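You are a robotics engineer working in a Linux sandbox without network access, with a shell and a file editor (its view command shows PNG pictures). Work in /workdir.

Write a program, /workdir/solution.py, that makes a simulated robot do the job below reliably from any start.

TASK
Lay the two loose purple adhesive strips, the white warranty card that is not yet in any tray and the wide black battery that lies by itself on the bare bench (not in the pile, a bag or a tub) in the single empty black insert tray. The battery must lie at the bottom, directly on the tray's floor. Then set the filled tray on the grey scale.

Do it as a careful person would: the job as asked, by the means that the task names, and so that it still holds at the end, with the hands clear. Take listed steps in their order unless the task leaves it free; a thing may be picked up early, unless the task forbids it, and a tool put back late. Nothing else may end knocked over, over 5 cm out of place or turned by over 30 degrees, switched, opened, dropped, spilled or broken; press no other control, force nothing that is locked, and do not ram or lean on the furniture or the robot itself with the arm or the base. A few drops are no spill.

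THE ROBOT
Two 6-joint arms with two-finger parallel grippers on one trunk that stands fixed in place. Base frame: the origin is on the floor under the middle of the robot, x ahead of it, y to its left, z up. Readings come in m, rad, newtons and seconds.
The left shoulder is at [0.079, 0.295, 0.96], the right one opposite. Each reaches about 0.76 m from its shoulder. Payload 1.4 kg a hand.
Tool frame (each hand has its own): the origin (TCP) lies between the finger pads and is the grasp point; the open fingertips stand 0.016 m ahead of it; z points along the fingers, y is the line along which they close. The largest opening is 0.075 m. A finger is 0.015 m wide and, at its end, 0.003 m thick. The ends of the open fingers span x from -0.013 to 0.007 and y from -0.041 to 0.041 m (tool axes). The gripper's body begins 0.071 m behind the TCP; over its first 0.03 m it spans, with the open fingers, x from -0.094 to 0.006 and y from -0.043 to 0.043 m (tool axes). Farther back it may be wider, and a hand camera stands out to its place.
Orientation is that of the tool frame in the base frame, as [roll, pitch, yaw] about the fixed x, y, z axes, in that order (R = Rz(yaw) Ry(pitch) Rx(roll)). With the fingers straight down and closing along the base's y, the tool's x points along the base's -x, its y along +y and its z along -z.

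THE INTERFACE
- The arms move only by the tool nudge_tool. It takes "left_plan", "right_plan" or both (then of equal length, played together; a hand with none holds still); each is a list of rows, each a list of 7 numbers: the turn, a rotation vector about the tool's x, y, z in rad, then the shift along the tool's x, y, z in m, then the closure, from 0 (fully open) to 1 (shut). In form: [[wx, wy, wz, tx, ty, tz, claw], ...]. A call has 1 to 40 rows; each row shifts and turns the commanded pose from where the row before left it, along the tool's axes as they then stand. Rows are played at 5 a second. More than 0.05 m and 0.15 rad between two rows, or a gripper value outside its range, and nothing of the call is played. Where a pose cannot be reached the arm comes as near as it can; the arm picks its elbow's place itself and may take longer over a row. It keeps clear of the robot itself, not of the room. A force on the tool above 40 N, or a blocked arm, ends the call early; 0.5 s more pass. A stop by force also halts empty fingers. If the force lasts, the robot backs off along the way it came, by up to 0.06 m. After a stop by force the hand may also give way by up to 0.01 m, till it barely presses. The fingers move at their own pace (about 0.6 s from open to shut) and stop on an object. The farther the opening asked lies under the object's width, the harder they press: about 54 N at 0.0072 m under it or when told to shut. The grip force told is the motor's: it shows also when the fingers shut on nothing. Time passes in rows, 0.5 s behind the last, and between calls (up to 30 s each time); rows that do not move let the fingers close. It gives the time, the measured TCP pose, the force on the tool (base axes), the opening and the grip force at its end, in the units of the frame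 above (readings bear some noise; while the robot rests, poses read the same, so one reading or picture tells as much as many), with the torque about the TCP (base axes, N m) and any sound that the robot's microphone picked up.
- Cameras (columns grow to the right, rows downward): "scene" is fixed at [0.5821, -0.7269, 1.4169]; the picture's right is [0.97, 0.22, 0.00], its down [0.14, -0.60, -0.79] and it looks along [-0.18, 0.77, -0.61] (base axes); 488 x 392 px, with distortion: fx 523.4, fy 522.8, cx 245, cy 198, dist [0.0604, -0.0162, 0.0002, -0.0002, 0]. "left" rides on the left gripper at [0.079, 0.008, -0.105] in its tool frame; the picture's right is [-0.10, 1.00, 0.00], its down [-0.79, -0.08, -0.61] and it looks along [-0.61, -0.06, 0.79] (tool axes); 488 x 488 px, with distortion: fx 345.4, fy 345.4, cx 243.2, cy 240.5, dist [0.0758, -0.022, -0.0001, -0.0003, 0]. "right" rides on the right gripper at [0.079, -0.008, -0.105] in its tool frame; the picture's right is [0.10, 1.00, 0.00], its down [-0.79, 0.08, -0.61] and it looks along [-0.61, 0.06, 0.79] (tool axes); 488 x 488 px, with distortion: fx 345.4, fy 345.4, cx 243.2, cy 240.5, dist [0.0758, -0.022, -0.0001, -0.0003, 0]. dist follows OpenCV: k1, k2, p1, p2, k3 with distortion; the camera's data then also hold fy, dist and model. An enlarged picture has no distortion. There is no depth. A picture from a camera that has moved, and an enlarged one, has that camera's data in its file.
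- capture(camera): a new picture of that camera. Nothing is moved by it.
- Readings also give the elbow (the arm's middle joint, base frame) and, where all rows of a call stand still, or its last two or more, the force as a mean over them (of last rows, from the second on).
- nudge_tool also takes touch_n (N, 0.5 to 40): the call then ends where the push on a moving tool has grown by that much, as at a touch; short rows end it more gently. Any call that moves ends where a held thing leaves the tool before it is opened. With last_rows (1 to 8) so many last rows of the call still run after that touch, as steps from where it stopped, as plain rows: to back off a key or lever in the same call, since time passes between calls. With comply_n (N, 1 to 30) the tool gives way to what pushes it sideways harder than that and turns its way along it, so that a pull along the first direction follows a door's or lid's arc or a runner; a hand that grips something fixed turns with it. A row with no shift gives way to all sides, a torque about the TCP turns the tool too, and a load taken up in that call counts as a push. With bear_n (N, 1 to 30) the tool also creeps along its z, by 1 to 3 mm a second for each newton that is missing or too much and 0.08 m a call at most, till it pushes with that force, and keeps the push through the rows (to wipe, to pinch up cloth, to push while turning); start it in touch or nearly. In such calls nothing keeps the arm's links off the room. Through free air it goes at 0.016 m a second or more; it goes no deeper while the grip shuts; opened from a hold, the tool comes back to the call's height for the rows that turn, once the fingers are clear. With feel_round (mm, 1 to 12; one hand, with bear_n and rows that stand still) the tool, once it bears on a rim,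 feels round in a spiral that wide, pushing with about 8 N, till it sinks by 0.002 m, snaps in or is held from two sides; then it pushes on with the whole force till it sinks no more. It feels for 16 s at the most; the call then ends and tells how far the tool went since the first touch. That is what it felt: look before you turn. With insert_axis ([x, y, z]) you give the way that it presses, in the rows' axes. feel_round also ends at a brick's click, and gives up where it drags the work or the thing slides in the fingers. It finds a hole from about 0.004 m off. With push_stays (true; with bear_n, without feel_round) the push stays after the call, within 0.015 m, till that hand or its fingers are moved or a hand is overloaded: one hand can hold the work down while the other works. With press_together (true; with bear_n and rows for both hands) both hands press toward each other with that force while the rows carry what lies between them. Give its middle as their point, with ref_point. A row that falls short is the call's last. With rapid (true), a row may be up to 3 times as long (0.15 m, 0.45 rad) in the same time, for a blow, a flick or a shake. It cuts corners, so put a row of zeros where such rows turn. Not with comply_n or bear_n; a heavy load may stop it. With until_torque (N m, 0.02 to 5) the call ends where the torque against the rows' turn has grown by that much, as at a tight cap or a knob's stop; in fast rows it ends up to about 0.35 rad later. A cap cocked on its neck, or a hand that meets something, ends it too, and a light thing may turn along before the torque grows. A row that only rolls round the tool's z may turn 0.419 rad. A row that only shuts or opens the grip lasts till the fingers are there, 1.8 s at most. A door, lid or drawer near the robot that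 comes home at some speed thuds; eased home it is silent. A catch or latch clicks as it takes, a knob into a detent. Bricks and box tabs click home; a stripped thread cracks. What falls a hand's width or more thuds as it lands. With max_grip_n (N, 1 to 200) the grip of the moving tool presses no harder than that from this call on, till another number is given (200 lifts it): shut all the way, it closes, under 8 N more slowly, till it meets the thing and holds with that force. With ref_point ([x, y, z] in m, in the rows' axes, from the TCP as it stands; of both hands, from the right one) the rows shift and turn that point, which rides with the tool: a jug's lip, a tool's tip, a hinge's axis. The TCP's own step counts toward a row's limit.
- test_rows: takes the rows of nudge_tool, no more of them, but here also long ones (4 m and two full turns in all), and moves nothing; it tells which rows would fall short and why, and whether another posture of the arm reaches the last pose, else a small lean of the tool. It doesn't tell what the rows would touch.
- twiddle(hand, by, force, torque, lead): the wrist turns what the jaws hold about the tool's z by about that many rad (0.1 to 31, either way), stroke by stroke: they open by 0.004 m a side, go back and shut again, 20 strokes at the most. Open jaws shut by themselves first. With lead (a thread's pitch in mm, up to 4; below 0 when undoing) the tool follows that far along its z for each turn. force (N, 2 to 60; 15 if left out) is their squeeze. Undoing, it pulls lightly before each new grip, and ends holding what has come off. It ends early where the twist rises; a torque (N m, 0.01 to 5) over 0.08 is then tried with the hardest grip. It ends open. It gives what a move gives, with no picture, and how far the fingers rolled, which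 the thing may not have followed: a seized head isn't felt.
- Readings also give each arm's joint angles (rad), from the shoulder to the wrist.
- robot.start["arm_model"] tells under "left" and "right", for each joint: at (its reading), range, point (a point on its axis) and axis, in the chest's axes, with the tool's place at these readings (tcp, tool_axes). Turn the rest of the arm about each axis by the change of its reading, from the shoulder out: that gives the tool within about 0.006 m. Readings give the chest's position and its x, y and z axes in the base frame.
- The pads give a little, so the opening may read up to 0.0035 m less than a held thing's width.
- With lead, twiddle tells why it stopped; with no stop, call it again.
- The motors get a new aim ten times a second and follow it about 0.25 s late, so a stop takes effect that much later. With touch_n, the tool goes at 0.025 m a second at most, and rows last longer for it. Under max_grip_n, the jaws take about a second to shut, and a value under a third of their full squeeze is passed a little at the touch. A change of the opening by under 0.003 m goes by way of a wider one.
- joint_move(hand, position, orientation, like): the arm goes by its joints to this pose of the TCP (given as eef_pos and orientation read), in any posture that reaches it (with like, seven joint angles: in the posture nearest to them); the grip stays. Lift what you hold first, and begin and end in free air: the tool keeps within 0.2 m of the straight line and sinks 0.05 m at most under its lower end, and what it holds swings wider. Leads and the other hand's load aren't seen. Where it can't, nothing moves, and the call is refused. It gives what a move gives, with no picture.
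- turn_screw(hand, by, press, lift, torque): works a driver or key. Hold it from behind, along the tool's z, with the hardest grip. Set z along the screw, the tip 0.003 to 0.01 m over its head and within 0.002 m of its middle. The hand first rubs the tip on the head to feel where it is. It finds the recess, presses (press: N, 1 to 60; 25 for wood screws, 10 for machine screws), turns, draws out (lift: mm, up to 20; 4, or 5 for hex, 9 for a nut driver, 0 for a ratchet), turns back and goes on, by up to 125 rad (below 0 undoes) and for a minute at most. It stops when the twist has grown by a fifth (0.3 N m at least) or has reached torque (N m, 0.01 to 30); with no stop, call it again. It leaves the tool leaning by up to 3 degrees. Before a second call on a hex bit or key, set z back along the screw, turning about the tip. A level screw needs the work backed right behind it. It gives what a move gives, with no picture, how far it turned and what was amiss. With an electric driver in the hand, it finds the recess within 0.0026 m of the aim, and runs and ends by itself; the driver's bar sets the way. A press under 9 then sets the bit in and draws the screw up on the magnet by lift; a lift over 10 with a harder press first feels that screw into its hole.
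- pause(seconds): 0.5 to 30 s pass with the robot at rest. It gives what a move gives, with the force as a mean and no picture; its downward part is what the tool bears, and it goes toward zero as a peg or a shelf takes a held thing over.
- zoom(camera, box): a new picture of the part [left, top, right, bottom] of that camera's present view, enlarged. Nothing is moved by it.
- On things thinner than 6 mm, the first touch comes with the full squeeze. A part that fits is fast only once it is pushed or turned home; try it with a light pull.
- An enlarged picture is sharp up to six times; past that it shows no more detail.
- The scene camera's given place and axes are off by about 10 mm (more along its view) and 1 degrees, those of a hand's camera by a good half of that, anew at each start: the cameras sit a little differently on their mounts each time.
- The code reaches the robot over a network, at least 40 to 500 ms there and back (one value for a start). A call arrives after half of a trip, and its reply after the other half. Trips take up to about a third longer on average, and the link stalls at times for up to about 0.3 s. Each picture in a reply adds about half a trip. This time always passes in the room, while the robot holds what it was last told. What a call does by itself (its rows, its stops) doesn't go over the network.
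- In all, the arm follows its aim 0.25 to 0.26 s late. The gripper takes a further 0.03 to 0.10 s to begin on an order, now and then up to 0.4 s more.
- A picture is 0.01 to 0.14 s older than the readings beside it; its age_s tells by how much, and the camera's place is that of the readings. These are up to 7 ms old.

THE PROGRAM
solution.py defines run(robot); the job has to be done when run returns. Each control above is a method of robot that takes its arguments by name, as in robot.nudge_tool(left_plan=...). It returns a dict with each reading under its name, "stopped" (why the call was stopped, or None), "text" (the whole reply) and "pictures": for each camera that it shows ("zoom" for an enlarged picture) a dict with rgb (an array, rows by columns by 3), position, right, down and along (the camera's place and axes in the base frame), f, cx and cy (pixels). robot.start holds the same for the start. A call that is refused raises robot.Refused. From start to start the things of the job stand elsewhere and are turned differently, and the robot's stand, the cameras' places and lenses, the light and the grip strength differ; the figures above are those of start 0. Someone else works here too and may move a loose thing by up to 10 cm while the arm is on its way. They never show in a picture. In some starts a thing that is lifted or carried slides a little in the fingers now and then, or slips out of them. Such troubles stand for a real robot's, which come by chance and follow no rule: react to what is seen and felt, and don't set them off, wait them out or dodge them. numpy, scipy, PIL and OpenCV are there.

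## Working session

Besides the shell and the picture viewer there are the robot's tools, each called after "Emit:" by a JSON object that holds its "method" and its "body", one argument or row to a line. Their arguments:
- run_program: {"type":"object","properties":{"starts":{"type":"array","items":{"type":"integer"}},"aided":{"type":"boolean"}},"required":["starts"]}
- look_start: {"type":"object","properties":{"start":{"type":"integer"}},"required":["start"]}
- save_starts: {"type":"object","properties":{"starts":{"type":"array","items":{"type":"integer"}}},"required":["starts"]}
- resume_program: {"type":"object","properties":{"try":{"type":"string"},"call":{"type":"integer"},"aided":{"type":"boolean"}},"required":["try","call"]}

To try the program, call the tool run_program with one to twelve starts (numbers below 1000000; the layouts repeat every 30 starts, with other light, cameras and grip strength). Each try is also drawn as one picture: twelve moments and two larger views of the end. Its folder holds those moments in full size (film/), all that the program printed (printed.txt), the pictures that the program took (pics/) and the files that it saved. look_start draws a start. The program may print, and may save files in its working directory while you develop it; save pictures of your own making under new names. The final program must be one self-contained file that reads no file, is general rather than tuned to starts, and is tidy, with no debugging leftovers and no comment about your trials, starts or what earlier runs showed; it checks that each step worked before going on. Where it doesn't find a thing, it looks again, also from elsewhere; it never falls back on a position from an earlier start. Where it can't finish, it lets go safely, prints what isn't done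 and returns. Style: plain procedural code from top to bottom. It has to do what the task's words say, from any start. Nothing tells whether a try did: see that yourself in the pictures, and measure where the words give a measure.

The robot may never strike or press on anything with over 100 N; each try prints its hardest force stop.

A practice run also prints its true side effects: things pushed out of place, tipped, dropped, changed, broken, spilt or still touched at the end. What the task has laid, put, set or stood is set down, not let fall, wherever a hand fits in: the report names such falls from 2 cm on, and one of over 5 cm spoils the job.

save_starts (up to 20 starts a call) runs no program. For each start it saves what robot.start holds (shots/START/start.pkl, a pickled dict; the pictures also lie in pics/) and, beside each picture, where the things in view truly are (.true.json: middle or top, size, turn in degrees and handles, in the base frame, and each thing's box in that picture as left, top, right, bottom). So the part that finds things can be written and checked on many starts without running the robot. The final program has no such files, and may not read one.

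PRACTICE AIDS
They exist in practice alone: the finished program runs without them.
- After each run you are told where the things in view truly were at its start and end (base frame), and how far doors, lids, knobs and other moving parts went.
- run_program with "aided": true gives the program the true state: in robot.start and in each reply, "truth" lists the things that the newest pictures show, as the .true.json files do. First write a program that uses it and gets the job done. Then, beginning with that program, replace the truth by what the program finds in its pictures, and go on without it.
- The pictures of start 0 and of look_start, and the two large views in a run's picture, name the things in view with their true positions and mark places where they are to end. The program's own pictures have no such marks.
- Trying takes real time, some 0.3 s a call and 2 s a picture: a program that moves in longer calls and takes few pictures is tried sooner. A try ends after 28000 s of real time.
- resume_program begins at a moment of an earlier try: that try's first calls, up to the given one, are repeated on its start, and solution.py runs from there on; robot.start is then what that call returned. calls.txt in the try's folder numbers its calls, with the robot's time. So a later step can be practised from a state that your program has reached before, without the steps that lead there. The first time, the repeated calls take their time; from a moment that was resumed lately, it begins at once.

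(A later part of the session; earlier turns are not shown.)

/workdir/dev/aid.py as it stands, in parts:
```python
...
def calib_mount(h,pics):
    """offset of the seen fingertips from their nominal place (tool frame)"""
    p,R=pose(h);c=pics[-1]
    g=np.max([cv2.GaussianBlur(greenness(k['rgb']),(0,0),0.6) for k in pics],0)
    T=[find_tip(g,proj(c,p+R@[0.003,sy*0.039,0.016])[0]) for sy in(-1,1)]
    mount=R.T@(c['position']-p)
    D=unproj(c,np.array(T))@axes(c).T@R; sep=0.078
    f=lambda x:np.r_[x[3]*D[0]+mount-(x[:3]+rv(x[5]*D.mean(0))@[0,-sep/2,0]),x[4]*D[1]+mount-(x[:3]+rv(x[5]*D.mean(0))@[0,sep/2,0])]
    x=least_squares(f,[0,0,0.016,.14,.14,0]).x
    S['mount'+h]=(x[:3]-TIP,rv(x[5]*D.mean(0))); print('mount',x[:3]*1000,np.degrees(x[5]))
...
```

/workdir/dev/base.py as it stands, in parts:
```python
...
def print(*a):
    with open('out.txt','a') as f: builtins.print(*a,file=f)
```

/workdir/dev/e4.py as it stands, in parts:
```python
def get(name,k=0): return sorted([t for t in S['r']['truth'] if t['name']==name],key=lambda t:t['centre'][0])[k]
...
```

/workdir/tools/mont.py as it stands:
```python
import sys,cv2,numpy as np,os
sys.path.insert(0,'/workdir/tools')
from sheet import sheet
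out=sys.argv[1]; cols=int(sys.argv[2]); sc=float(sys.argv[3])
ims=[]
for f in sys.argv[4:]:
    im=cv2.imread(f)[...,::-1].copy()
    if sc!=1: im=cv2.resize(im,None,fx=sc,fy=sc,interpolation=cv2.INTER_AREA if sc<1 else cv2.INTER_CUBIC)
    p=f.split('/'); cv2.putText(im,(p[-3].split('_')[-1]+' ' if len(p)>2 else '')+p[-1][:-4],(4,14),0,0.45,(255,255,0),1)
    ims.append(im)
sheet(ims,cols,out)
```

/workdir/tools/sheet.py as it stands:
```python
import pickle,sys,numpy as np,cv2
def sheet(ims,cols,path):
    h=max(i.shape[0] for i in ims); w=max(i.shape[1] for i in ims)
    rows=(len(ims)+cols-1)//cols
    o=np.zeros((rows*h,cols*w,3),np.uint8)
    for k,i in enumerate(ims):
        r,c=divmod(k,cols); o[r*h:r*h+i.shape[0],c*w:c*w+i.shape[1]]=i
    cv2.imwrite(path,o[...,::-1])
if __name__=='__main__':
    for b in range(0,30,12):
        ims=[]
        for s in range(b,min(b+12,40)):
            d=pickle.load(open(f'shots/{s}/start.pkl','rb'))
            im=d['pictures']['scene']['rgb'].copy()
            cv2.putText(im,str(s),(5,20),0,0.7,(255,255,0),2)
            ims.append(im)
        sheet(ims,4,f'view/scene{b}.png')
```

View /workdir/view/m.png

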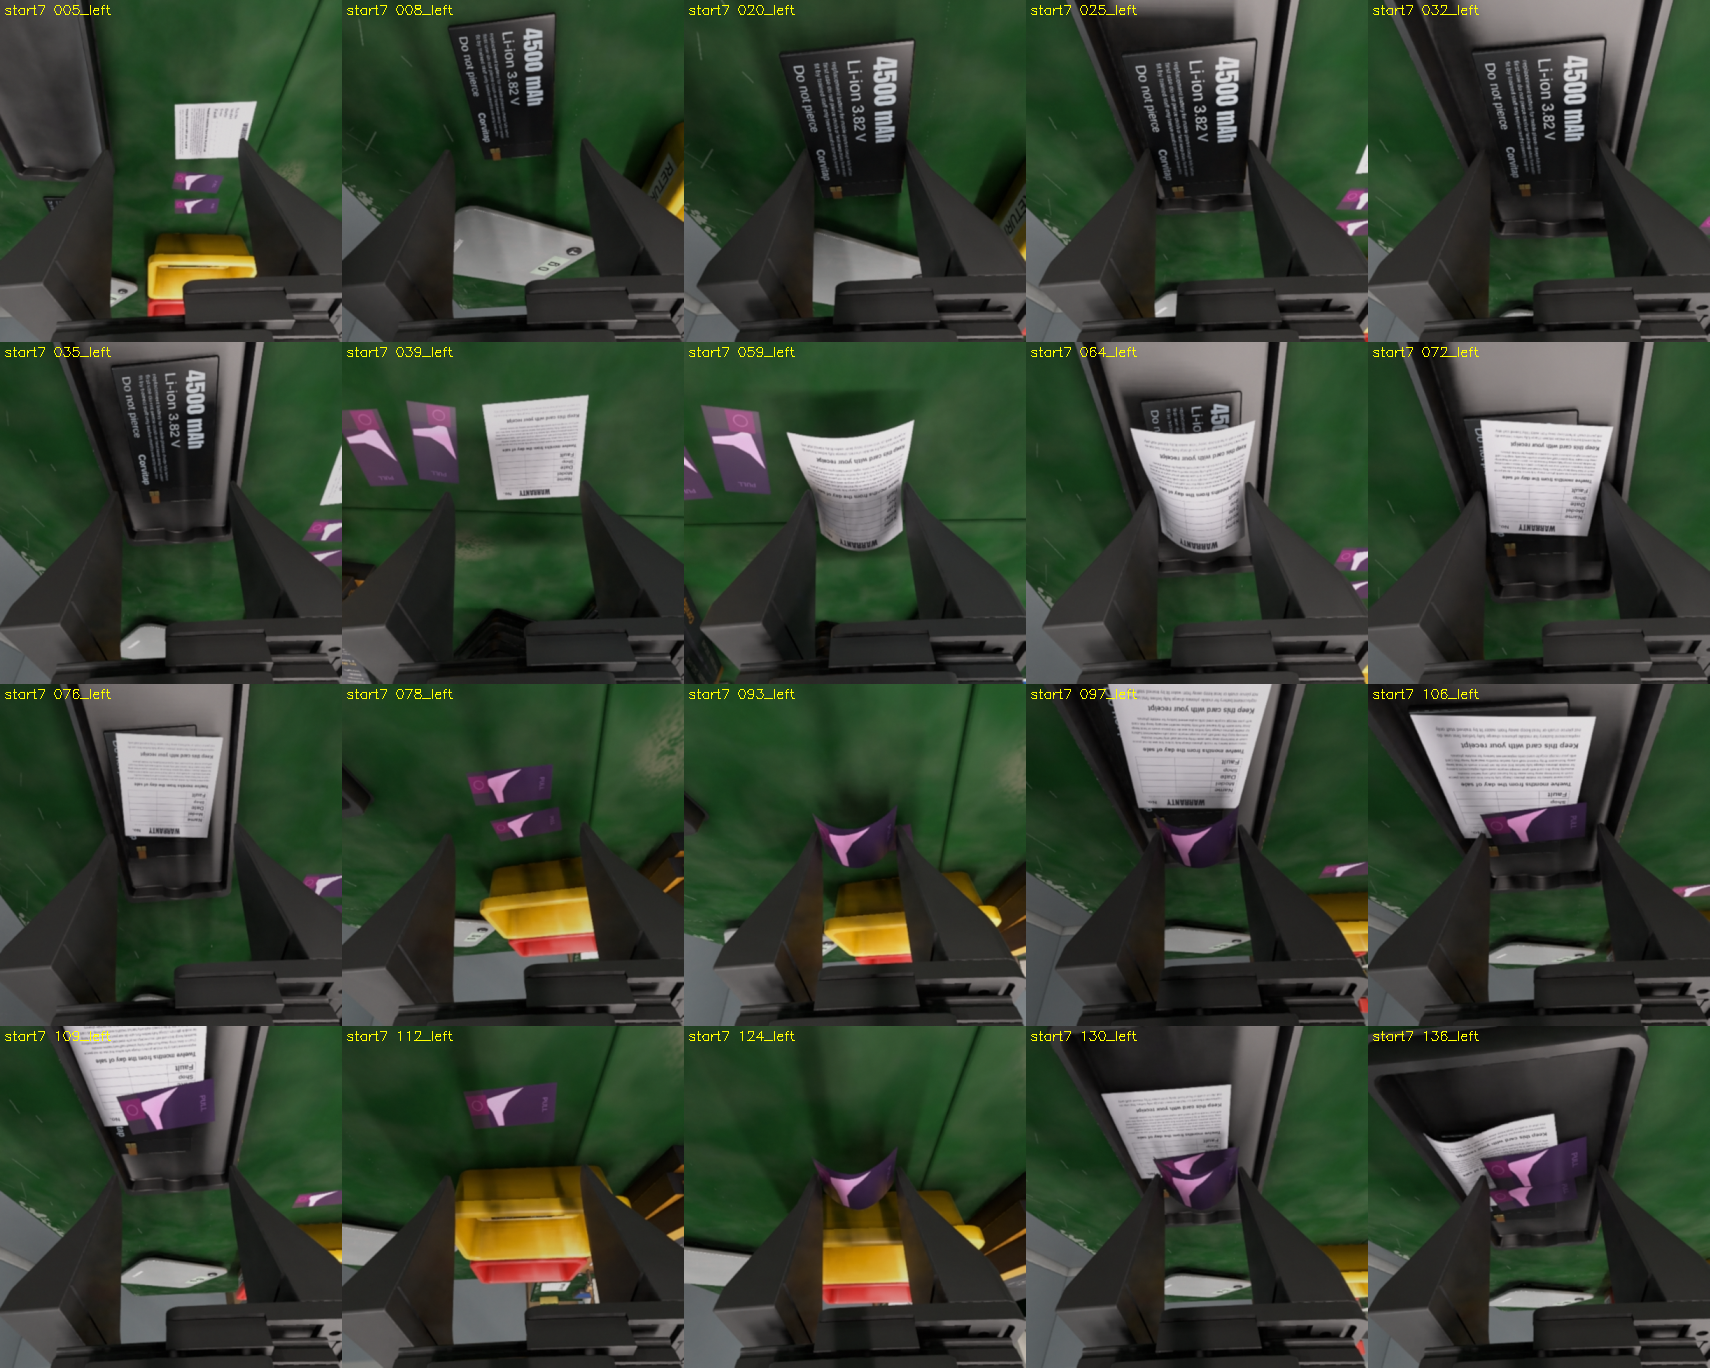

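```bash
cd /workdir && tail -5 runs/012_start7/calls.txt | cut -c1-200; cat > tools/traydim.py <<'EOF'
import sys,pickle
exec(open('dev/base.py').read().split('import builtins')[0]); exec(open('dev/vis0.py').read())
sys.path.insert(0,'tools')
from sheet import sheet
L=pickle.load(open('runs/011_start7/log.pkl','rb'))
c=L[0]['pic']; T=L[0]['truth']
tr=[t for t in T if t['name']=='insert tray'][0]
a=np.radians(tr['yaw']);u=np.array([np.cos(a),np.sin(a),0]);v=np.array([-u[1],u[0],0]);ce=np.r_[tr['centre'][:2],0]
# orthophotos of the tray at rim height from the hand pictures
ims=[]
for run,idx in(('012_start7',[0,1,4,6]),):
    L=pickle.load(open(f'runs/{run}/log.pkl','rb'))
    for i,l in enumerate(L):
        print(i,l['tag'],l['cam'])
EOF
python3 tools/traydim.py | tr '\n' ';'; python3 tools/mont.py view/m.png 3 1 $(ls runs/012_start7/pics/*.png | tail -5) runs/012_start7/pics/002_left.png
```

```text
120 147.7 s zoom
121 150.0 s nudge_tool
122 150.2 s capture
123 152.4 s nudge_tool
124 152.8 s capture
0  left;1  left;2  left;3 low left;4 held left;5 over left;6 released left;7 after left;8 low left;9 held left;10 over left;11 released left;12 after left;13 low left;14 held left;15 over left;16 released left;17 after left;18 low left;19 held left;20 over left;21 released left;22 after left;23  left;24  scene;25  right;26  right;
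```

View /workdir/view/m.png

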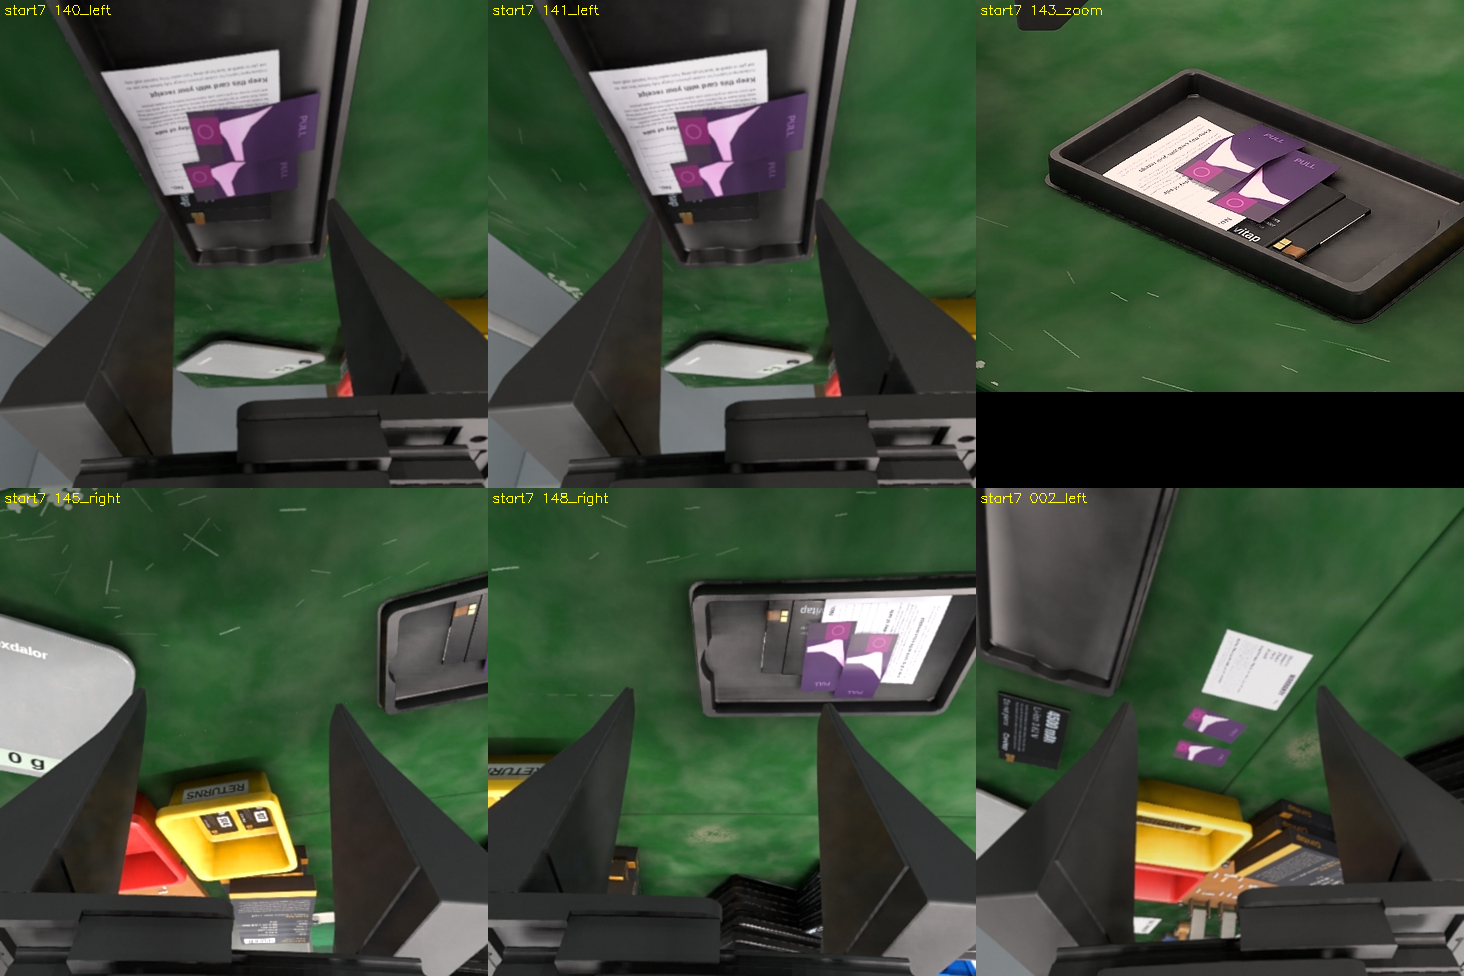

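```bash
cd /workdir && cat > tools/col.py <<'EOF'
import pickle,json,numpy as np,cv2
np.set_printoptions(precision=2,suppress=True,linewidth=200)
def gn(f): return (f[...,1]-np.maximum(f[...,0],f[...,2]))/(f[...,1]+20)
R={}
for s in range(40):
    d=pickle.load(open(f'shots/{s}/start.pkl','rb'))
    for c in('scene','left','right'):
        im=cv2.GaussianBlur(d['pictures'][c]['rgb'].astype(np.float32),(0,0),1); g=gn(im)
        m=g>0.12
        if m.mean()>0.05: R.setdefault('bench '+c,[]).append([*np.median(im[m],0),*np.percentile(g[m],[10,50,90])])
        if c!='scene':
            f=im[370:390,20:60].reshape(-1,3); R.setdefault('finger',[]).append([*np.median(f,0),*np.percentile(gn(f),[10,50,90])])
        for t in json.load(open(f'shots/{s}/pics/000_{c}.true.json'))['things']:
            if 'box' not in t or t['name']=='phone battery': continue
            l,u,r,b=t['box']
            if l<2 or u<2 or r>485 or b>im.shape[0]-3: continue
            f=im[int(u+(b-u)*.35):int(u+(b-u)*.65)+1,int(l+(r-l)*.35):int(l+(r-l)*.65)+1].reshape(-1,3)
            R.setdefault(t['name'],[]).append([*np.median(f,0),*np.percentile(gn(f),[10,50,90])])
for k,v in R.items():
    v=np.array(v); print(k,len(v))
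    for p in(0,5,50,95,100): print('   ',p,np.percentile(v,p,axis=0))
EOF
python3 tools/col.py; python3 tools/mont.py view/m.png 8 0.45 shots/{0,1,2,3,4,5,6,7,8,9,10,11,12,13,14,15}/pics/000_left.png shots/{0,1,2,3,4,5,6,7,8,9,10,11,12,13,14,15}/pics/000_right.png
```

```text
bench scene 40
    0 [23.98 57.5  34.64  0.21  0.27  0.32]
    5 [33.   63.14 35.75  0.21  0.28  0.33]
    50 [39.58 73.17 44.32  0.24  0.32  0.37]
    95 [54.75 91.13 53.42  0.27  0.35  0.4 ]
    100 [ 64.78 105.58  61.95   0.29   0.35   0.41]
wide battery 81
    0 [30.61 37.29 39.97 -0.18 -0.15 -0.13]
    5 [37.11 41.39 43.31 -0.11 -0.1  -0.08]
    50 [60.65 66.61 70.95 -0.05 -0.04 -0.02]
    95 [113.14 122.29 133.9   -0.02   0.     0.05]
    100 [213.17 200.9  195.7    0.     0.02   0.35]
adhesive strip 172
    0 [76.6  66.05 95.17 -0.86 -0.61 -0.55]
    5 [ 95.99  75.48 108.51  -0.6   -0.49  -0.24]
    50 [128.18 101.58 140.56  -0.46  -0.3   -0.06]
    95 [177.5  151.55 184.9   -0.21  -0.15  -0.01]
    100 [215.59 203.9  207.11  -0.15  -0.06   0.3 ]
warranty card 85
    0 [195.94 203.78 205.2   -0.12  -0.09  -0.08]
    5 [223.24 224.2  224.92  -0.05  -0.04  -0.03]
    50 [251.65 250.58 252.4   -0.01  -0.    -0.  ]
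    95 [254.71 254.7  254.73  -0.    -0.     0.  ]
    100 [254.8  254.78 254.77   0.01   0.01   0.01]
insert tray 60
    0 [55.32 61.3  60.25 -0.1  -0.1  -0.1 ]
    5 [61.68 66.17 64.08 -0.08 -0.08 -0.07]
    50 [93.58 93.88 94.35 -0.03 -0.02 -0.01]
    95 [148.94 145.56 151.57   0.     0.01   0.02]
    100 [175.42 174.62 172.94   0.02   0.02   0.06]
bench left 40
    0 [38.1  74.49 40.03  0.25  0.29  0.35]
    5 [40.81 77.71 42.89  0.25  0.31  0.37]
    50 [51.   94.   53.47  0.29  0.34  0.4 ]
    95 [ 59.86 112.85  65.41   0.3    0.35   0.42]
    100 [ 62.98 117.6   66.77   0.31   0.36   0.42]
finger 80
    0 [27.73 26.69 23.67 -1.86 -0.16 -0.15]
    5 [37.39 40.77 41.97 -0.08 -0.07 -0.06]
    50 [57.2  59.97 61.09 -0.03 -0.01  0.  ]
    95 [99.85 98.85 95.33  0.01  0.01  0.02]
    100 [125.05 124.86 130.89   0.02   0.03   0.04]
bench right 34
    0 [28.76 62.59 38.16  0.18  0.23  0.29]
    5 [35.46 72.81 41.69  0.21  0.28  0.35]
    50 [47.77 85.98 51.15  0.25  0.33  0.39]
    95 [55.57 97.94 61.73  0.28  0.34  0.4 ]
    100 [ 56.03 100.82  66.46   0.28   0.35   0.42]
check scale 68
    0 [27.15 38.24 36.43 -0.16 -0.08 -0.08]
    5 [46.06 46.09 43.85 -0.08 -0.07 -0.05]
    50 [173.96 177.91 179.93  -0.01  -0.01   0.  ]
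    95 [254.44 254.62 254.66   0.01   0.02   0.04]
    100 [254.76 254.75 254.73   0.03   0.04   0.06]
check scale tare button 21
    0 [ 85.8  114.31 110.7   -0.17  -0.13  -0.07]
    5 [108.9  115.58 120.85  -0.07  -0.05  -0.04]
    50 [136.56 135.14 137.57  -0.02  -0.02  -0.01]
    95 [155.17 163.55 171.79   0.01   0.02   0.02]
    100 [177.44 176.94 175.54   0.01   0.02   0.02]
returns tub 26
    0 [98.37 99.67 19.41 -0.39 -0.25 -0.1 ]
    5 [105.51 100.48  31.89  -0.34  -0.23  -0.07]
    50 [192.23 160.74  61.16  -0.25  -0.14  -0.02]
    95 [249.9  219.77 124.97  -0.11  -0.01   0.06]
    100 [252.94 233.71 129.72   0.09   0.13   0.18]
short battery 12
    0 [ 8.52 16.14 13.32 -0.09 -0.05 -0.  ]
    5 [10.36 17.29 13.71 -0.08 -0.04 -0.  ]
    50 [30.09 33.13 33.94 -0.04 -0.01  0.04]
    95 [56.06 60.44 62.56  0.03  0.09  0.13]
    100 [59.63 64.18 65.63  0.03  0.13  0.16]
```

View /workdir/view/m.png

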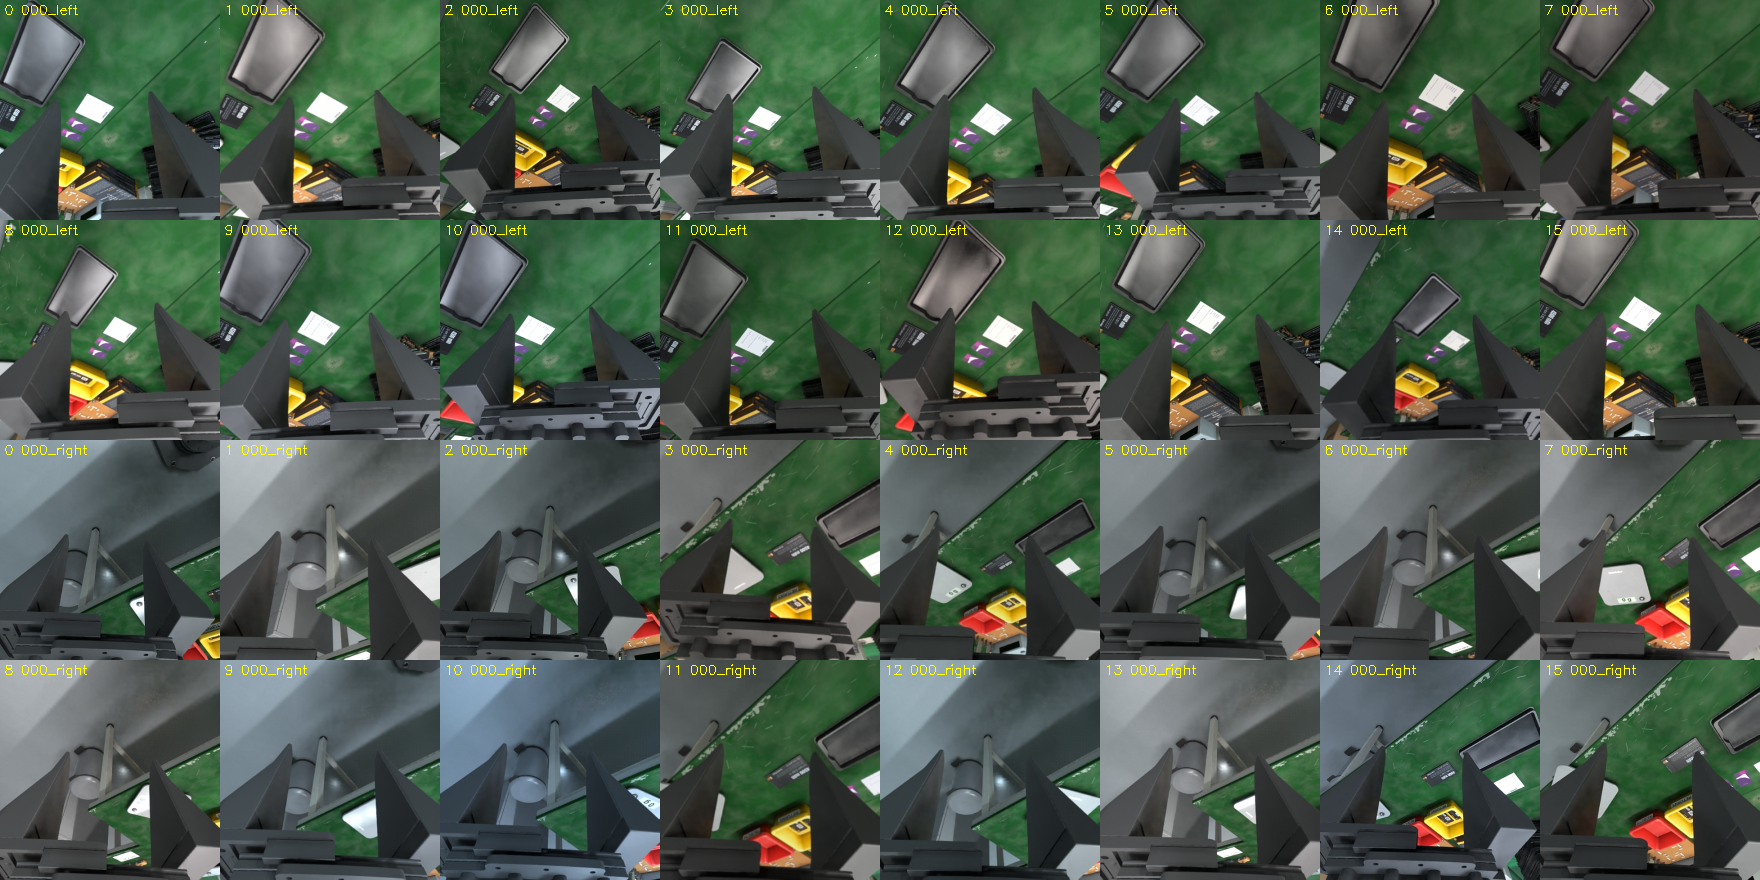

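```bash
mkdir -p /workdir/src && cd /workdir && cat > src/a_head.py <<'EOF'
"""Fill the empty insert tray (battery, warranty card, two strips) and set it on the scale."""
import cv2
import numpy as np
from scipy.optimize import least_squares
from scipy.spatial.transform import Rotation

BENCH = 0.76
UP = np.array([0.0, 0.0, 1.0])

# Length, width, height, inset of the upper outline and corner radius of each thing.
SHAPE = {
    "tray": (0.187, 0.100, 0.013, 0.002, 0.012),
    "scale": (0.170, 0.160, 0.018, 0.0, 0.024),
    "battery": (0.098, 0.056, 0.004, 0.0, 0.005),
    "card": (0.072, 0.064, 0.0, 0.0, 0.004),
    "strip": (0.056, 0.030, 0.0, 0.0, 0.004),
}

# The point between the fingertips, in the tool frame. All poses below are of this point.
TIP = np.array([0.003, 0.0, 0.016])
WIDE = 0.075

state = {}


# ---------------------------------------------------------------- geometry

def turn(vector):
    return cv2.Rodrigues(np.asarray(vector, float))[0]


def turn_between(a, b):
    """The rotation vector, in the axes of a, that takes a to b."""
    return Rotation.from_matrix(a.T @ b).as_rotvec()


def along(angle):
    return np.array([np.cos(angle), np.sin(angle), 0.0])


def wrapped(angle, period=2 * np.pi):
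    return (angle + period / 2) % period - period / 2


def at_height(point, height):
    return np.array([point[0], point[1], BENCH + height])


def attitude(heading, tilt):
    """Fingers down and closing level, leaning by tilt toward heading."""
    return turn(heading * UP) @ turn([0, -tilt, 0]) @ np.diag([-1.0, 1.0, -1.0])


def local(thing, points):
    """Points in the frame of a thing, whose x runs along its length."""
    return (points - thing["at"]) @ turn(thing["yaw"] * UP)


def outside(thing, points):
    """How far points lie outside the outline of a thing, seen from above."""
    return (np.abs(local(thing, points)[..., :2]) - np.array(SHAPE[thing["kind"]][:2]) / 2).max(-1)


EOF
cat > src/b_vision.py <<'EOF'
# ---------------------------------------------------------------- pictures

def greenness(rgb):
    return (rgb[..., 1] - np.maximum(rgb[..., 0], rgb[..., 2])) / (rgb[..., 1] + 20)


def ramp(value, low, high):
    return np.clip((value - low) / (high - low), 0, 1)


def view_of(picture):
    """A picture with its camera, and how much each pixel looks like the bench or a thing."""
    rgb = picture["rgb"].astype(np.float32)
    soft = cv2.GaussianBlur(rgb, (0, 0), 0.8)
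    green = ramp(greenness(soft), 0.06, 0.17)
    level = np.median(soft[..., 1][green > 0.9]) if (green > 0.9).sum() > 500 else 85.0
    low, high = soft.min(-1), soft.max(-1)
    violet = (np.minimum(soft[..., 0], soft[..., 2]) - soft[..., 1]) / (soft[..., 1] + 20)
    purple = ramp(violet, 0.04, 0.12)
    white = ramp(cv2.dilate(low, np.ones((3, 3))) / level, 1.2, 1.5) * ramp(low / (high + 1), 0.55, 0.7)
    plain = (1 - green) * (1 - purple)
    return {
        "rgb": rgb,
        "eye": np.array(picture["position"], float),
        "axes": np.array([picture["right"], picture["down"], picture["along"]], float).T,
        "focal": np.array([picture["f"], picture.get("fy", picture["f"])]),
        "centre": np.array([picture["cx"], picture["cy"]]),
        "bend": picture.get("dist", (0, 0))[:2],
        "free": np.ones(green.shape, np.float32),
        "green": green,
        "purple": purple,
        "tray": plain,
        "battery": plain,
        "scale": plain * ramp(low / (high + 1), 0.55, 0.7) * ramp(high / level, 0.7, 1.0),
        "card": white * (1 - purple),
        "strip": np.maximum(purple, white * cv2.dilate(purple, np.ones((21, 21)))),
    }


def bulge(view, flat):
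    square = np.minimum((flat ** 2).sum(-1, keepdims=True), 2.0)
    return 1 + view["bend"][0] * square + view["bend"][1] * square ** 2


def project(view, points):
    seen = (points - view["eye"]) @ view["axes"]
    flat = seen[..., :2] / np.maximum(seen[..., 2:], 1e-4)
    return flat * bulge(view, flat) * view["focal"] + view["centre"]


def ray(view, pixel):
    flat = bent = (pixel - view["centre"]) / view["focal"]
    for _ in range(5):
        flat = bent / bulge(view, flat)
    return view["axes"] @ np.r_[flat, 1.0]


def sample(image, pixels):
    """The image at a 2-D array of pixel places; zero beyond its border."""
    pixels = np.clip(pixels, -9, 9999).astype(np.float32)
    return cv2.remap(image.astype(np.float32), pixels[..., 0], pixels[..., 1], cv2.INTER_LINEAR)


def hide(view, corners):
    """Marks the part of a view that a convex body covers."""
    pixels = project(view, corners).clip(-3000, 3000).astype(np.int32)
    hull = cv2.convexHull(pixels)
    cv2.fillConvexPoly(view["free"], hull, 0)
    cv2.polylines(view["free"], [hull], True, 0, 9)


def grid(centre, yaw, half_length, half_width, step):
    x, y = np.meshgrid(np.arange(-half_length, half_length + step / 2, step),
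                       np.arange(-half_width, half_width + step / 2, step), indexing="ij")
    return centre + x[..., None] * along(yaw) + y[..., None] * along(yaw + np.pi / 2)


def share(view, colour, points):
    """The share of the visible points that show a colour, and the share that is visible."""
    pixels = project(view, points)
    free = sample(view["free"], pixels)
    return (sample(view[colour], pixels) * free).sum() / (free.sum() + 1e-6), free.mean()


# ---------------------------------------------------------------- finding things

def candidates(view, kind, centre, radius, least):
    """Rectangles of a thing's size and colour with green bench round them, best first."""
    length, width, height = SHAPE[kind][:3]
    step = 0.002 if length < 0.1 else 0.003
    half = round((radius + length / 2 + 0.012) / step)
    points = grid(at_height(centre, height / 2), 0, half * step, half * step, step)
    pixels = project(view, points)
    reach = points - view["eye"]
    free = sample(view["free"], pixels) * (-reach[..., 2] > 0.4 * np.linalg.norm(reach, axis=-1))
    layers = np.dstack([sample(view[kind], pixels) * free, sample(view["green"], pixels) * free, free])

    def total(image, margin):
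        size = [int((side + 2 * margin) / step / 2) * 2 + 1 for side in (width, length)]
        return cv2.boxFilter(image, -1, size, normalize=False, borderType=cv2.BORDER_CONSTANT), size[0] * size[1]

    best = np.zeros(free.shape, np.float32)
    best_yaw = np.zeros(free.shape, np.float32)
    slack = 0.002 + height / 4
    for degrees in range(0, 180, 4):
        matrix = cv2.getRotationMatrix2D((half, half), -degrees, 1)
        turned = cv2.warpAffine(layers.astype(np.float32), matrix, free.shape)
        inner, area = total(turned, -slack / 2)
        (near, near_area), (far, far_area) = total(turned, slack), total(turned, slack + 0.006)
        ring = far - near
        visible = np.minimum(inner[..., 2] / area, ring[..., 2] / (far_area - near_area))
        score = inner[..., 0] / (inner[..., 2] + 1) * ring[..., 1] / (ring[..., 2] + 1)
        score *= ramp(visible, 0.25, 0.45) * (0.9 + 0.1 * visible)
        score = cv2.warpAffine(score, matrix, free.shape, flags=cv2.WARP_INVERSE_MAP | cv2.INTER_LINEAR)
        best_yaw[score > best] = np.radians(degrees)
        best = np.maximum(best, score)
    best[np.linalg.norm(points[..., :2] - centre[:2], axis=-1) > radius] = 0
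    found = []
    while best.max() > least and len(found) < 3:
        index = np.unravel_index(best.argmax(), best.shape)
        thing = {"kind": kind, "at": at_height(points[index], 0), "yaw": float(best_yaw[index]),
                 "score": float(best[index])}
        found.append(thing)
        best[outside(thing, points) < width / 4] = 0
    return found


def silhouette(thing, eye):
    """Points on the straight sides of a thing's outline as seen from eye, and their normals."""
    length, width, height, inset, corner = SHAPE[thing["kind"]]
    eye = local(thing, eye)
    points, normals = [], []
    for side in range(4):
        normal, tangent = along(side * np.pi / 2), along((side + 1) * np.pi / 2)
        out, span = (width / 2, length / 2) if side % 2 else (length / 2, width / 2)
        foot = eye @ normal
        upper = foot + (out - inset - foot) * eye[2] / (eye[2] - height) > out
        middle = normal * (out - inset) + height * UP if upper else normal * out
        for offset in np.linspace(corner - span, span - corner, int(np.clip(span / 0.002, 8, 25))):
            points.append(middle + offset * tangent)
            normals.append(normal)
    return np.array(points), np.array(normals)


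def placed(points, x, y, yaw):
    return points @ turn(yaw * UP).T + [x, y, BENCH]


def edges(view, points, normals, reach):
    """Searches across an outline for the place where a thing gives way to green bench."""
    pixels = project(view, points)
    tangent = project(view, points + 1e-3 * np.cross(normals, UP)) - pixels
    tangent /= np.linalg.norm(tangent, axis=1, keepdims=True) + 1e-9
    across = tangent[:, ::-1] * [1, -1]
    across *= np.sign(((project(view, points + 1e-3 * normals) - pixels) * across).sum(1))[:, None]
    steps = np.arange(-reach - 4, reach + 4.1, 0.5)
    lines = pixels[:, None] + steps[:, None] * across[:, None]
    colours = np.mean([sample(view["rgb"], lines + k * tangent[:, None]) for k in (-1, 0, 1)], axis=0)
    window = np.lib.stride_tricks.sliding_window_view
    green = window(ramp(greenness(colours), 0.03, 0.2), 17, axis=1)
    free = window(sample(view["free"], lines), 17, axis=1).min(-1) > 0.99
    rise = (green[..., 10:].mean(-1) - green[..., :7].mean(-1)) * free
    best = (rise - 0.3 * np.abs(steps[8:-8]) / reach).argmax(1)
    rows = np.arange(len(points))
    piece = window(colours, 17, axis=1)[rows, best]
    inner, outer = piece[..., :3].mean(-1), piece[..., -3:].mean(-1)
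    change = outer - inner
    mix = np.einsum("nck,nc->nk", piece - inner[..., None], change) / ((change ** 2).sum(1)[:, None] + 1e-6)
    offset = steps[best + 8] + 0.5 * (8.5 - mix.clip(0, 1).sum(1))
    return rise[rows, best] > 0.45, free[:, free.shape[1] // 2], pixels + offset[:, None] * across, across


def leaned(view, pivot, change):
    """The view after its camera is tipped about pivot and raised."""
    tip = turn([change[0], change[1], 0])
    return dict(view, eye=pivot + tip @ (view["eye"] - pivot) + change[2] * UP, axes=tip @ view["axes"])


def fit(view, pivot, things):
    """Fits the outlines of things, and with them the camera's lean and height over the bench."""
    first = np.r_[0, 0, 0, np.ravel([[*thing["at"][:2], thing["yaw"]] for thing in things])]
    spread = np.r_[0.03, 0.03, 0.005, [0.01, 0.01, 0.2] * len(things)]
    models = [silhouette(thing, view["eye"]) for thing in things]

    def outlines(x):
        return [placed(model[0], *x[3 * k + 3:3 * k + 6]) for k, model in enumerate(models)]

    def misfit(x):
        gap = ((project(leaned(view, pivot, x), np.vstack(outlines(x))) - target) * across).sum(1)
        return gap * found

    x = first
    for reach in (16, 9, 5, 3):
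        normals = np.vstack([model[1] @ turn(x[3 * k + 5] * UP).T for k, model in enumerate(models)])
        found, visible, target, across = edges(leaned(view, pivot, x), np.vstack(outlines(x)), normals, reach)
        soft = max(1.0, reach / 4)
        x = least_squares(lambda x: np.r_[soft * np.arcsinh(misfit(x) / soft), (x - first) / spread],
                          x, x_scale=spread, max_nfev=20).x
    good = found & (np.abs(misfit(x)) < 1.5)
    ends = np.cumsum([len(model[0]) for model in models])[:-1]
    fitted = []
    for k, (thing, hits, shown) in enumerate(zip(things, np.split(good, ends), np.split(visible, ends))):
        fitted.append(dict(thing, at=at_height(x[3 * k + 3:], 0), yaw=x[3 * k + 5],
                           match=hits.sum() / max(shown.sum(), hits.sum(), 1), shown=shown.mean()))
    return x[:3], fitted


EOF
cat > tools/tv1.py <<'EOF'
import pickle,json,sys,time
exec(open('src/a_head.py').read()+open('src/b_vision.py').read())
np.set_printoptions(precision=1,suppress=True,linewidth=200)
NAME={'insert tray':'tray','check scale':'scale','wide battery':'battery','warranty card':'card','adhesive strip':'strip'}
for s in range(int(sys.argv[1]),int(sys.argv[2])):
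    d=pickle.load(open(f'shots/{s}/start.pkl','rb')); T={}
    for c in('scene','left','right'):
        for t in json.load(open(f'shots/{s}/pics/000_{c}.true.json'))['things']:
            if t['name'] in NAME: T[tuple(t['centre'])]=NAME[t['name']]
    v=view_of(d['pictures']['scene']); out=[];t0=time.time()
    for kind in SHAPE:
        for c in candidates(v,kind,np.array([0.5,0,0]),0.45,0.45):
            e=min([np.linalg.norm(np.array(k[:2])-c['at'][:2]) for k,n in T.items() if n==kind]+[9])
            out.append(f"{kind[:4]} {c['score']:.2f}"+(f" e{e*1000:.0f}" if e<0.04 else f" FALSE({c['at'][0]:.2f},{c['at'][1]:.2f})"))
    print(s,f'{time.time()-t0:.1f}s',' | '.join(out))
EOF
python3 tools/tv1.py 0 14
```

```text
0 1.7s tray 0.80 e30 | tray 0.69 FALSE(0.55,-0.17) | tray 0.59 FALSE(0.60,-0.23) | scal 0.94 e17 | batt 0.98 e17 | batt 0.66 FALSE(0.48,0.18) | batt 0.63 FALSE(0.41,0.05) | card 0.93 e23 | card 0.54 FALSE(0.59,-0.12) | card 0.52 FALSE(0.50,-0.19) | stri 0.79 e20 | stri 0.62 e21
1 1.6s tray 0.84 e29 | tray 0.70 FALSE(0.56,-0.20) | tray 0.56 FALSE(0.70,0.35) | scal 0.91 e16 | batt 0.97 e21 | batt 0.68 FALSE(0.39,0.03) | batt 0.68 FALSE(0.28,0.13) | card 0.94 e26 | card 0.53 FALSE(0.53,-0.14) | card 0.52 FALSE(0.46,-0.20) | stri 0.81 e26 | stri 0.45 FALSE(0.47,0.14)
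2 1.5s tray 0.96 e7 | tray 0.68 FALSE(0.88,0.02) | tray 0.68 FALSE(0.52,0.43) | scal 0.76 e7 | scal 0.54 FALSE(0.73,0.20) | batt 0.93 e8 | batt 0.69 FALSE(0.28,0.16) | batt 0.69 FALSE(0.38,0.07) | card 0.89 e6 | card 0.53 FALSE(0.60,-0.18) | card 0.51 FALSE(0.65,-0.27) | stri 0.78 e4 | stri 0.55 e39
3 1.7s tray 0.98 e19 | tray 0.65 FALSE(0.64,-0.22) | tray 0.65 FALSE(0.76,0.32) | scal 0.90 e19 | scal 0.61 FALSE(0.83,0.13) | scal 0.47 FALSE(0.42,0.05) | batt 0.95 e17 | batt 0.70 FALSE(0.36,0.10) | batt 0.69 FALSE(0.46,0.00) | card 0.97 e17 | card 0.53 FALSE(0.61,-0.17) | card 0.53 FALSE(0.68,-0.23) | stri 0.91 e16 | stri 0.88 e15
4 1.5s tray 0.97 e11 | tray 0.67 FALSE(0.76,0.37) | tray 0.65 FALSE(0.61,-0.18) | scal 0.71 e13 | scal 0.63 FALSE(0.82,0.20) | batt 0.91 e6 | batt 0.70 FALSE(0.36,0.16) | batt 0.69 FALSE(0.45,0.07) | card 0.98 e10 | card 0.53 FALSE(0.59,-0.13) | card 0.52 FALSE(0.66,-0.19) | stri 0.93 e8 | stri 0.61 e5
5 1.4s tray 0.74 e33 | tray 0.66 FALSE(0.73,-0.12) | tray 0.64 FALSE(0.58,-0.24) | scal 0.78 e35 | scal 0.46 FALSE(0.46,0.38) | scal 0.45 FALSE(0.34,0.06) | batt 0.96 e32 | batt 0.74 FALSE(0.84,-0.01) | batt 0.66 FALSE(0.46,0.16) | card 0.85 e26 | card 0.66 FALSE(0.84,0.00) | card 0.51 FALSE(0.52,-0.22) | stri 0.50 e25
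6 1.5s tray 0.99 e7 | tray 0.81 FALSE(0.71,-0.10) | tray 0.70 FALSE(0.60,0.06) | scal 0.83 e6 | batt 0.97 e8 | batt 0.69 FALSE(0.45,0.19) | batt 0.67 FALSE(0.66,-0.06) | card 0.99 e2 | card 0.53 FALSE(0.47,-0.17) | card 0.51 FALSE(0.60,-0.22) | stri 0.90 e2 | stri 0.90 e2
7 1.5s tray 0.80 e24 | tray 0.69 FALSE(0.60,-0.19) | tray 0.60 FALSE(0.59,-0.12) | scal 0.88 e33 | batt 0.97 e26 | batt 0.68 FALSE(0.47,0.21) | batt 0.58 FALSE(0.25,0.34) | card 0.86 e29 | card 0.52 FALSE(0.53,-0.11) | card 0.50 FALSE(0.66,-0.19) | stri 0.79 e28 | stri 0.67 e29 | stri 0.51 FALSE(0.50,0.21)
8 1.6s tray 0.96 e6 | tray 0.68 FALSE(0.66,-0.28) | tray 0.65 FALSE(0.65,0.02) | scal 0.85 e12 | scal 0.51 FALSE(0.36,0.07) | batt 0.99 e7 | batt 0.80 FALSE(0.55,0.37) | batt 0.69 FALSE(0.31,0.12) | card 0.96 e4 | card 0.75 FALSE(0.47,-0.05) | card 0.53 FALSE(0.58,-0.22) | stri 0.93 e2 | stri 0.91 e2
9 1.3s tray 0.86 e4 | tray 0.70 FALSE(0.61,-0.23) | tray 0.58 FALSE(0.57,0.43) | scal 0.88 e3 | scal 0.57 FALSE(0.36,0.08) | scal 0.50 FALSE(0.82,0.20) | batt 0.97 e5 | batt 0.65 FALSE(0.41,0.03) | batt 0.65 FALSE(0.49,0.16) | card 0.86 e1 | card 0.52 FALSE(0.57,-0.18) | card 0.50 FALSE(0.47,-0.04) | stri 0.66 e3 | stri 0.58 e4 | stri 0.46 FALSE(0.50,0.14)
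10 1.3s tray 0.89 e25 | tray 0.69 FALSE(0.62,-0.20) | tray 0.65 FALSE(0.65,0.05) | scal 0.89 e20 | scal 0.51 FALSE(0.36,0.10) | batt 0.99 e25 | batt 0.66 FALSE(0.48,0.19) | batt 0.64 FALSE(0.40,0.05) | card 0.93 e25 | card 0.71 FALSE(0.46,-0.02) | card 0.52 FALSE(0.57,-0.17) | stri 0.89 e24 | stri 0.85 e25
11 1.3s tray 0.97 e27 | tray 0.66 FALSE(0.65,-0.33) | tray 0.51 FALSE(0.78,-0.18) | scal 0.75 e28 | scal 0.48 FALSE(0.41,0.44) | batt 0.91 e26 | batt 0.69 FALSE(0.35,0.06) | batt 0.67 FALSE(0.44,-0.03) | card 0.97 e25 | card 0.55 FALSE(0.70,-0.33) | card 0.54 FALSE(0.59,-0.30) | stri 0.84 e24 | stri 0.66 e24 | stri 0.48 e33
12 1.3s tray 0.93 e12 | tray 0.69 FALSE(0.59,-0.16) | tray 0.57 FALSE(0.63,0.08) | scal 0.81 e14 | batt 0.98 e11 | batt 0.76 FALSE(0.71,0.22) | batt 0.66 FALSE(0.50,0.23) | card 0.97 e9 | card 0.53 FALSE(0.54,-0.13) | card 0.52 FALSE(0.62,-0.26) | stri 0.90 e9 | stri 0.89 e10
13 1.4s tray 0.88 e31 | tray 0.69 FALSE(0.67,-0.17) | tray 0.66 FALSE(0.62,-0.23) | scal 0.95 e29 | batt 0.97 e29 | batt 0.67 FALSE(0.47,0.23) | batt 0.63 FALSE(0.39,0.09) | card 0.88 e36 | card 0.53 FALSE(0.65,-0.12) | card 0.53 FALSE(0.58,-0.20) | stri 0.83 e33 | stri 0.80 e35
```

```bash
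cd /workdir && python3 - <<'EOF'
import re
s=open('src/b_vision.py').read()
s=s.replace('''    plain = (1 - green) * (1 - purple)
''','''    vivid = (1 - green) * (1 - purple) * ramp(high - low, 60, 90)
    plain = (1 - green) * (1 - purple) - vivid
''').replace('''        "purple": purple,
''','''        "purple": purple,
        "vivid": vivid,
''')
open('src/b_vision.py','w').write(s)
EOF
cat > tools/tv2.py <<'EOF'
import pickle,json,sys,time
exec(open('src/a_head.py').read()+open('src/b_vision.py').read())
sys.path.insert(0,'tools'); from sheet import sheet
L=pickle.load(open('runs/012_start7/log.pkl','rb'))
off=np.array([6.874,1.4053,13.8907])/1000-TIP
ims=[]
for i in(2,4,14,8,19,26):
    l=L[i];h=l['cam'];v=view_of(l['pic']);s=l['state']
    R=Rotation.from_euler('xyz',s[h+'_orientation']).as_matrix();p=np.array(s[h+'_eef_pos'])+R@(TIP+off*(h=='left')); w=s[h+'_opening']/2
    for sg in(-1,1):
        F=[[x,sg*(w+y),z] for x,y,z in[(0.001,0,0),(0.001,0.003,0),(-0.008,0,0),(-0.008,0.003,0),(-0.045,0,-0.075),(0.003,0.0,-0.07),(0.003,0.03,-0.06),(-0.04,0.03,-0.075)]]
        hide(v,p+np.array(F)@R.T)
    hide(v,p+np.array([[x,y,z] for x in(-0.1,0.003) for y in(-.07,.07) for z in(-0.087,-0.11)])@R.T)
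    im=np.clip(v['rgb']*1.3,0,255).astype(np.uint8); cv2.drawContours(im,cv2.findContours((v['free']<.5).astype(np.uint8),cv2.RETR_LIST,cv2.CHAIN_APPROX_NONE)[0],-1,(255,0,0),1); ims.append(im)
sheet(ims,3,'view/m.png')
EOF
python3 tools/tv2.py
```

```text
(no output)
```

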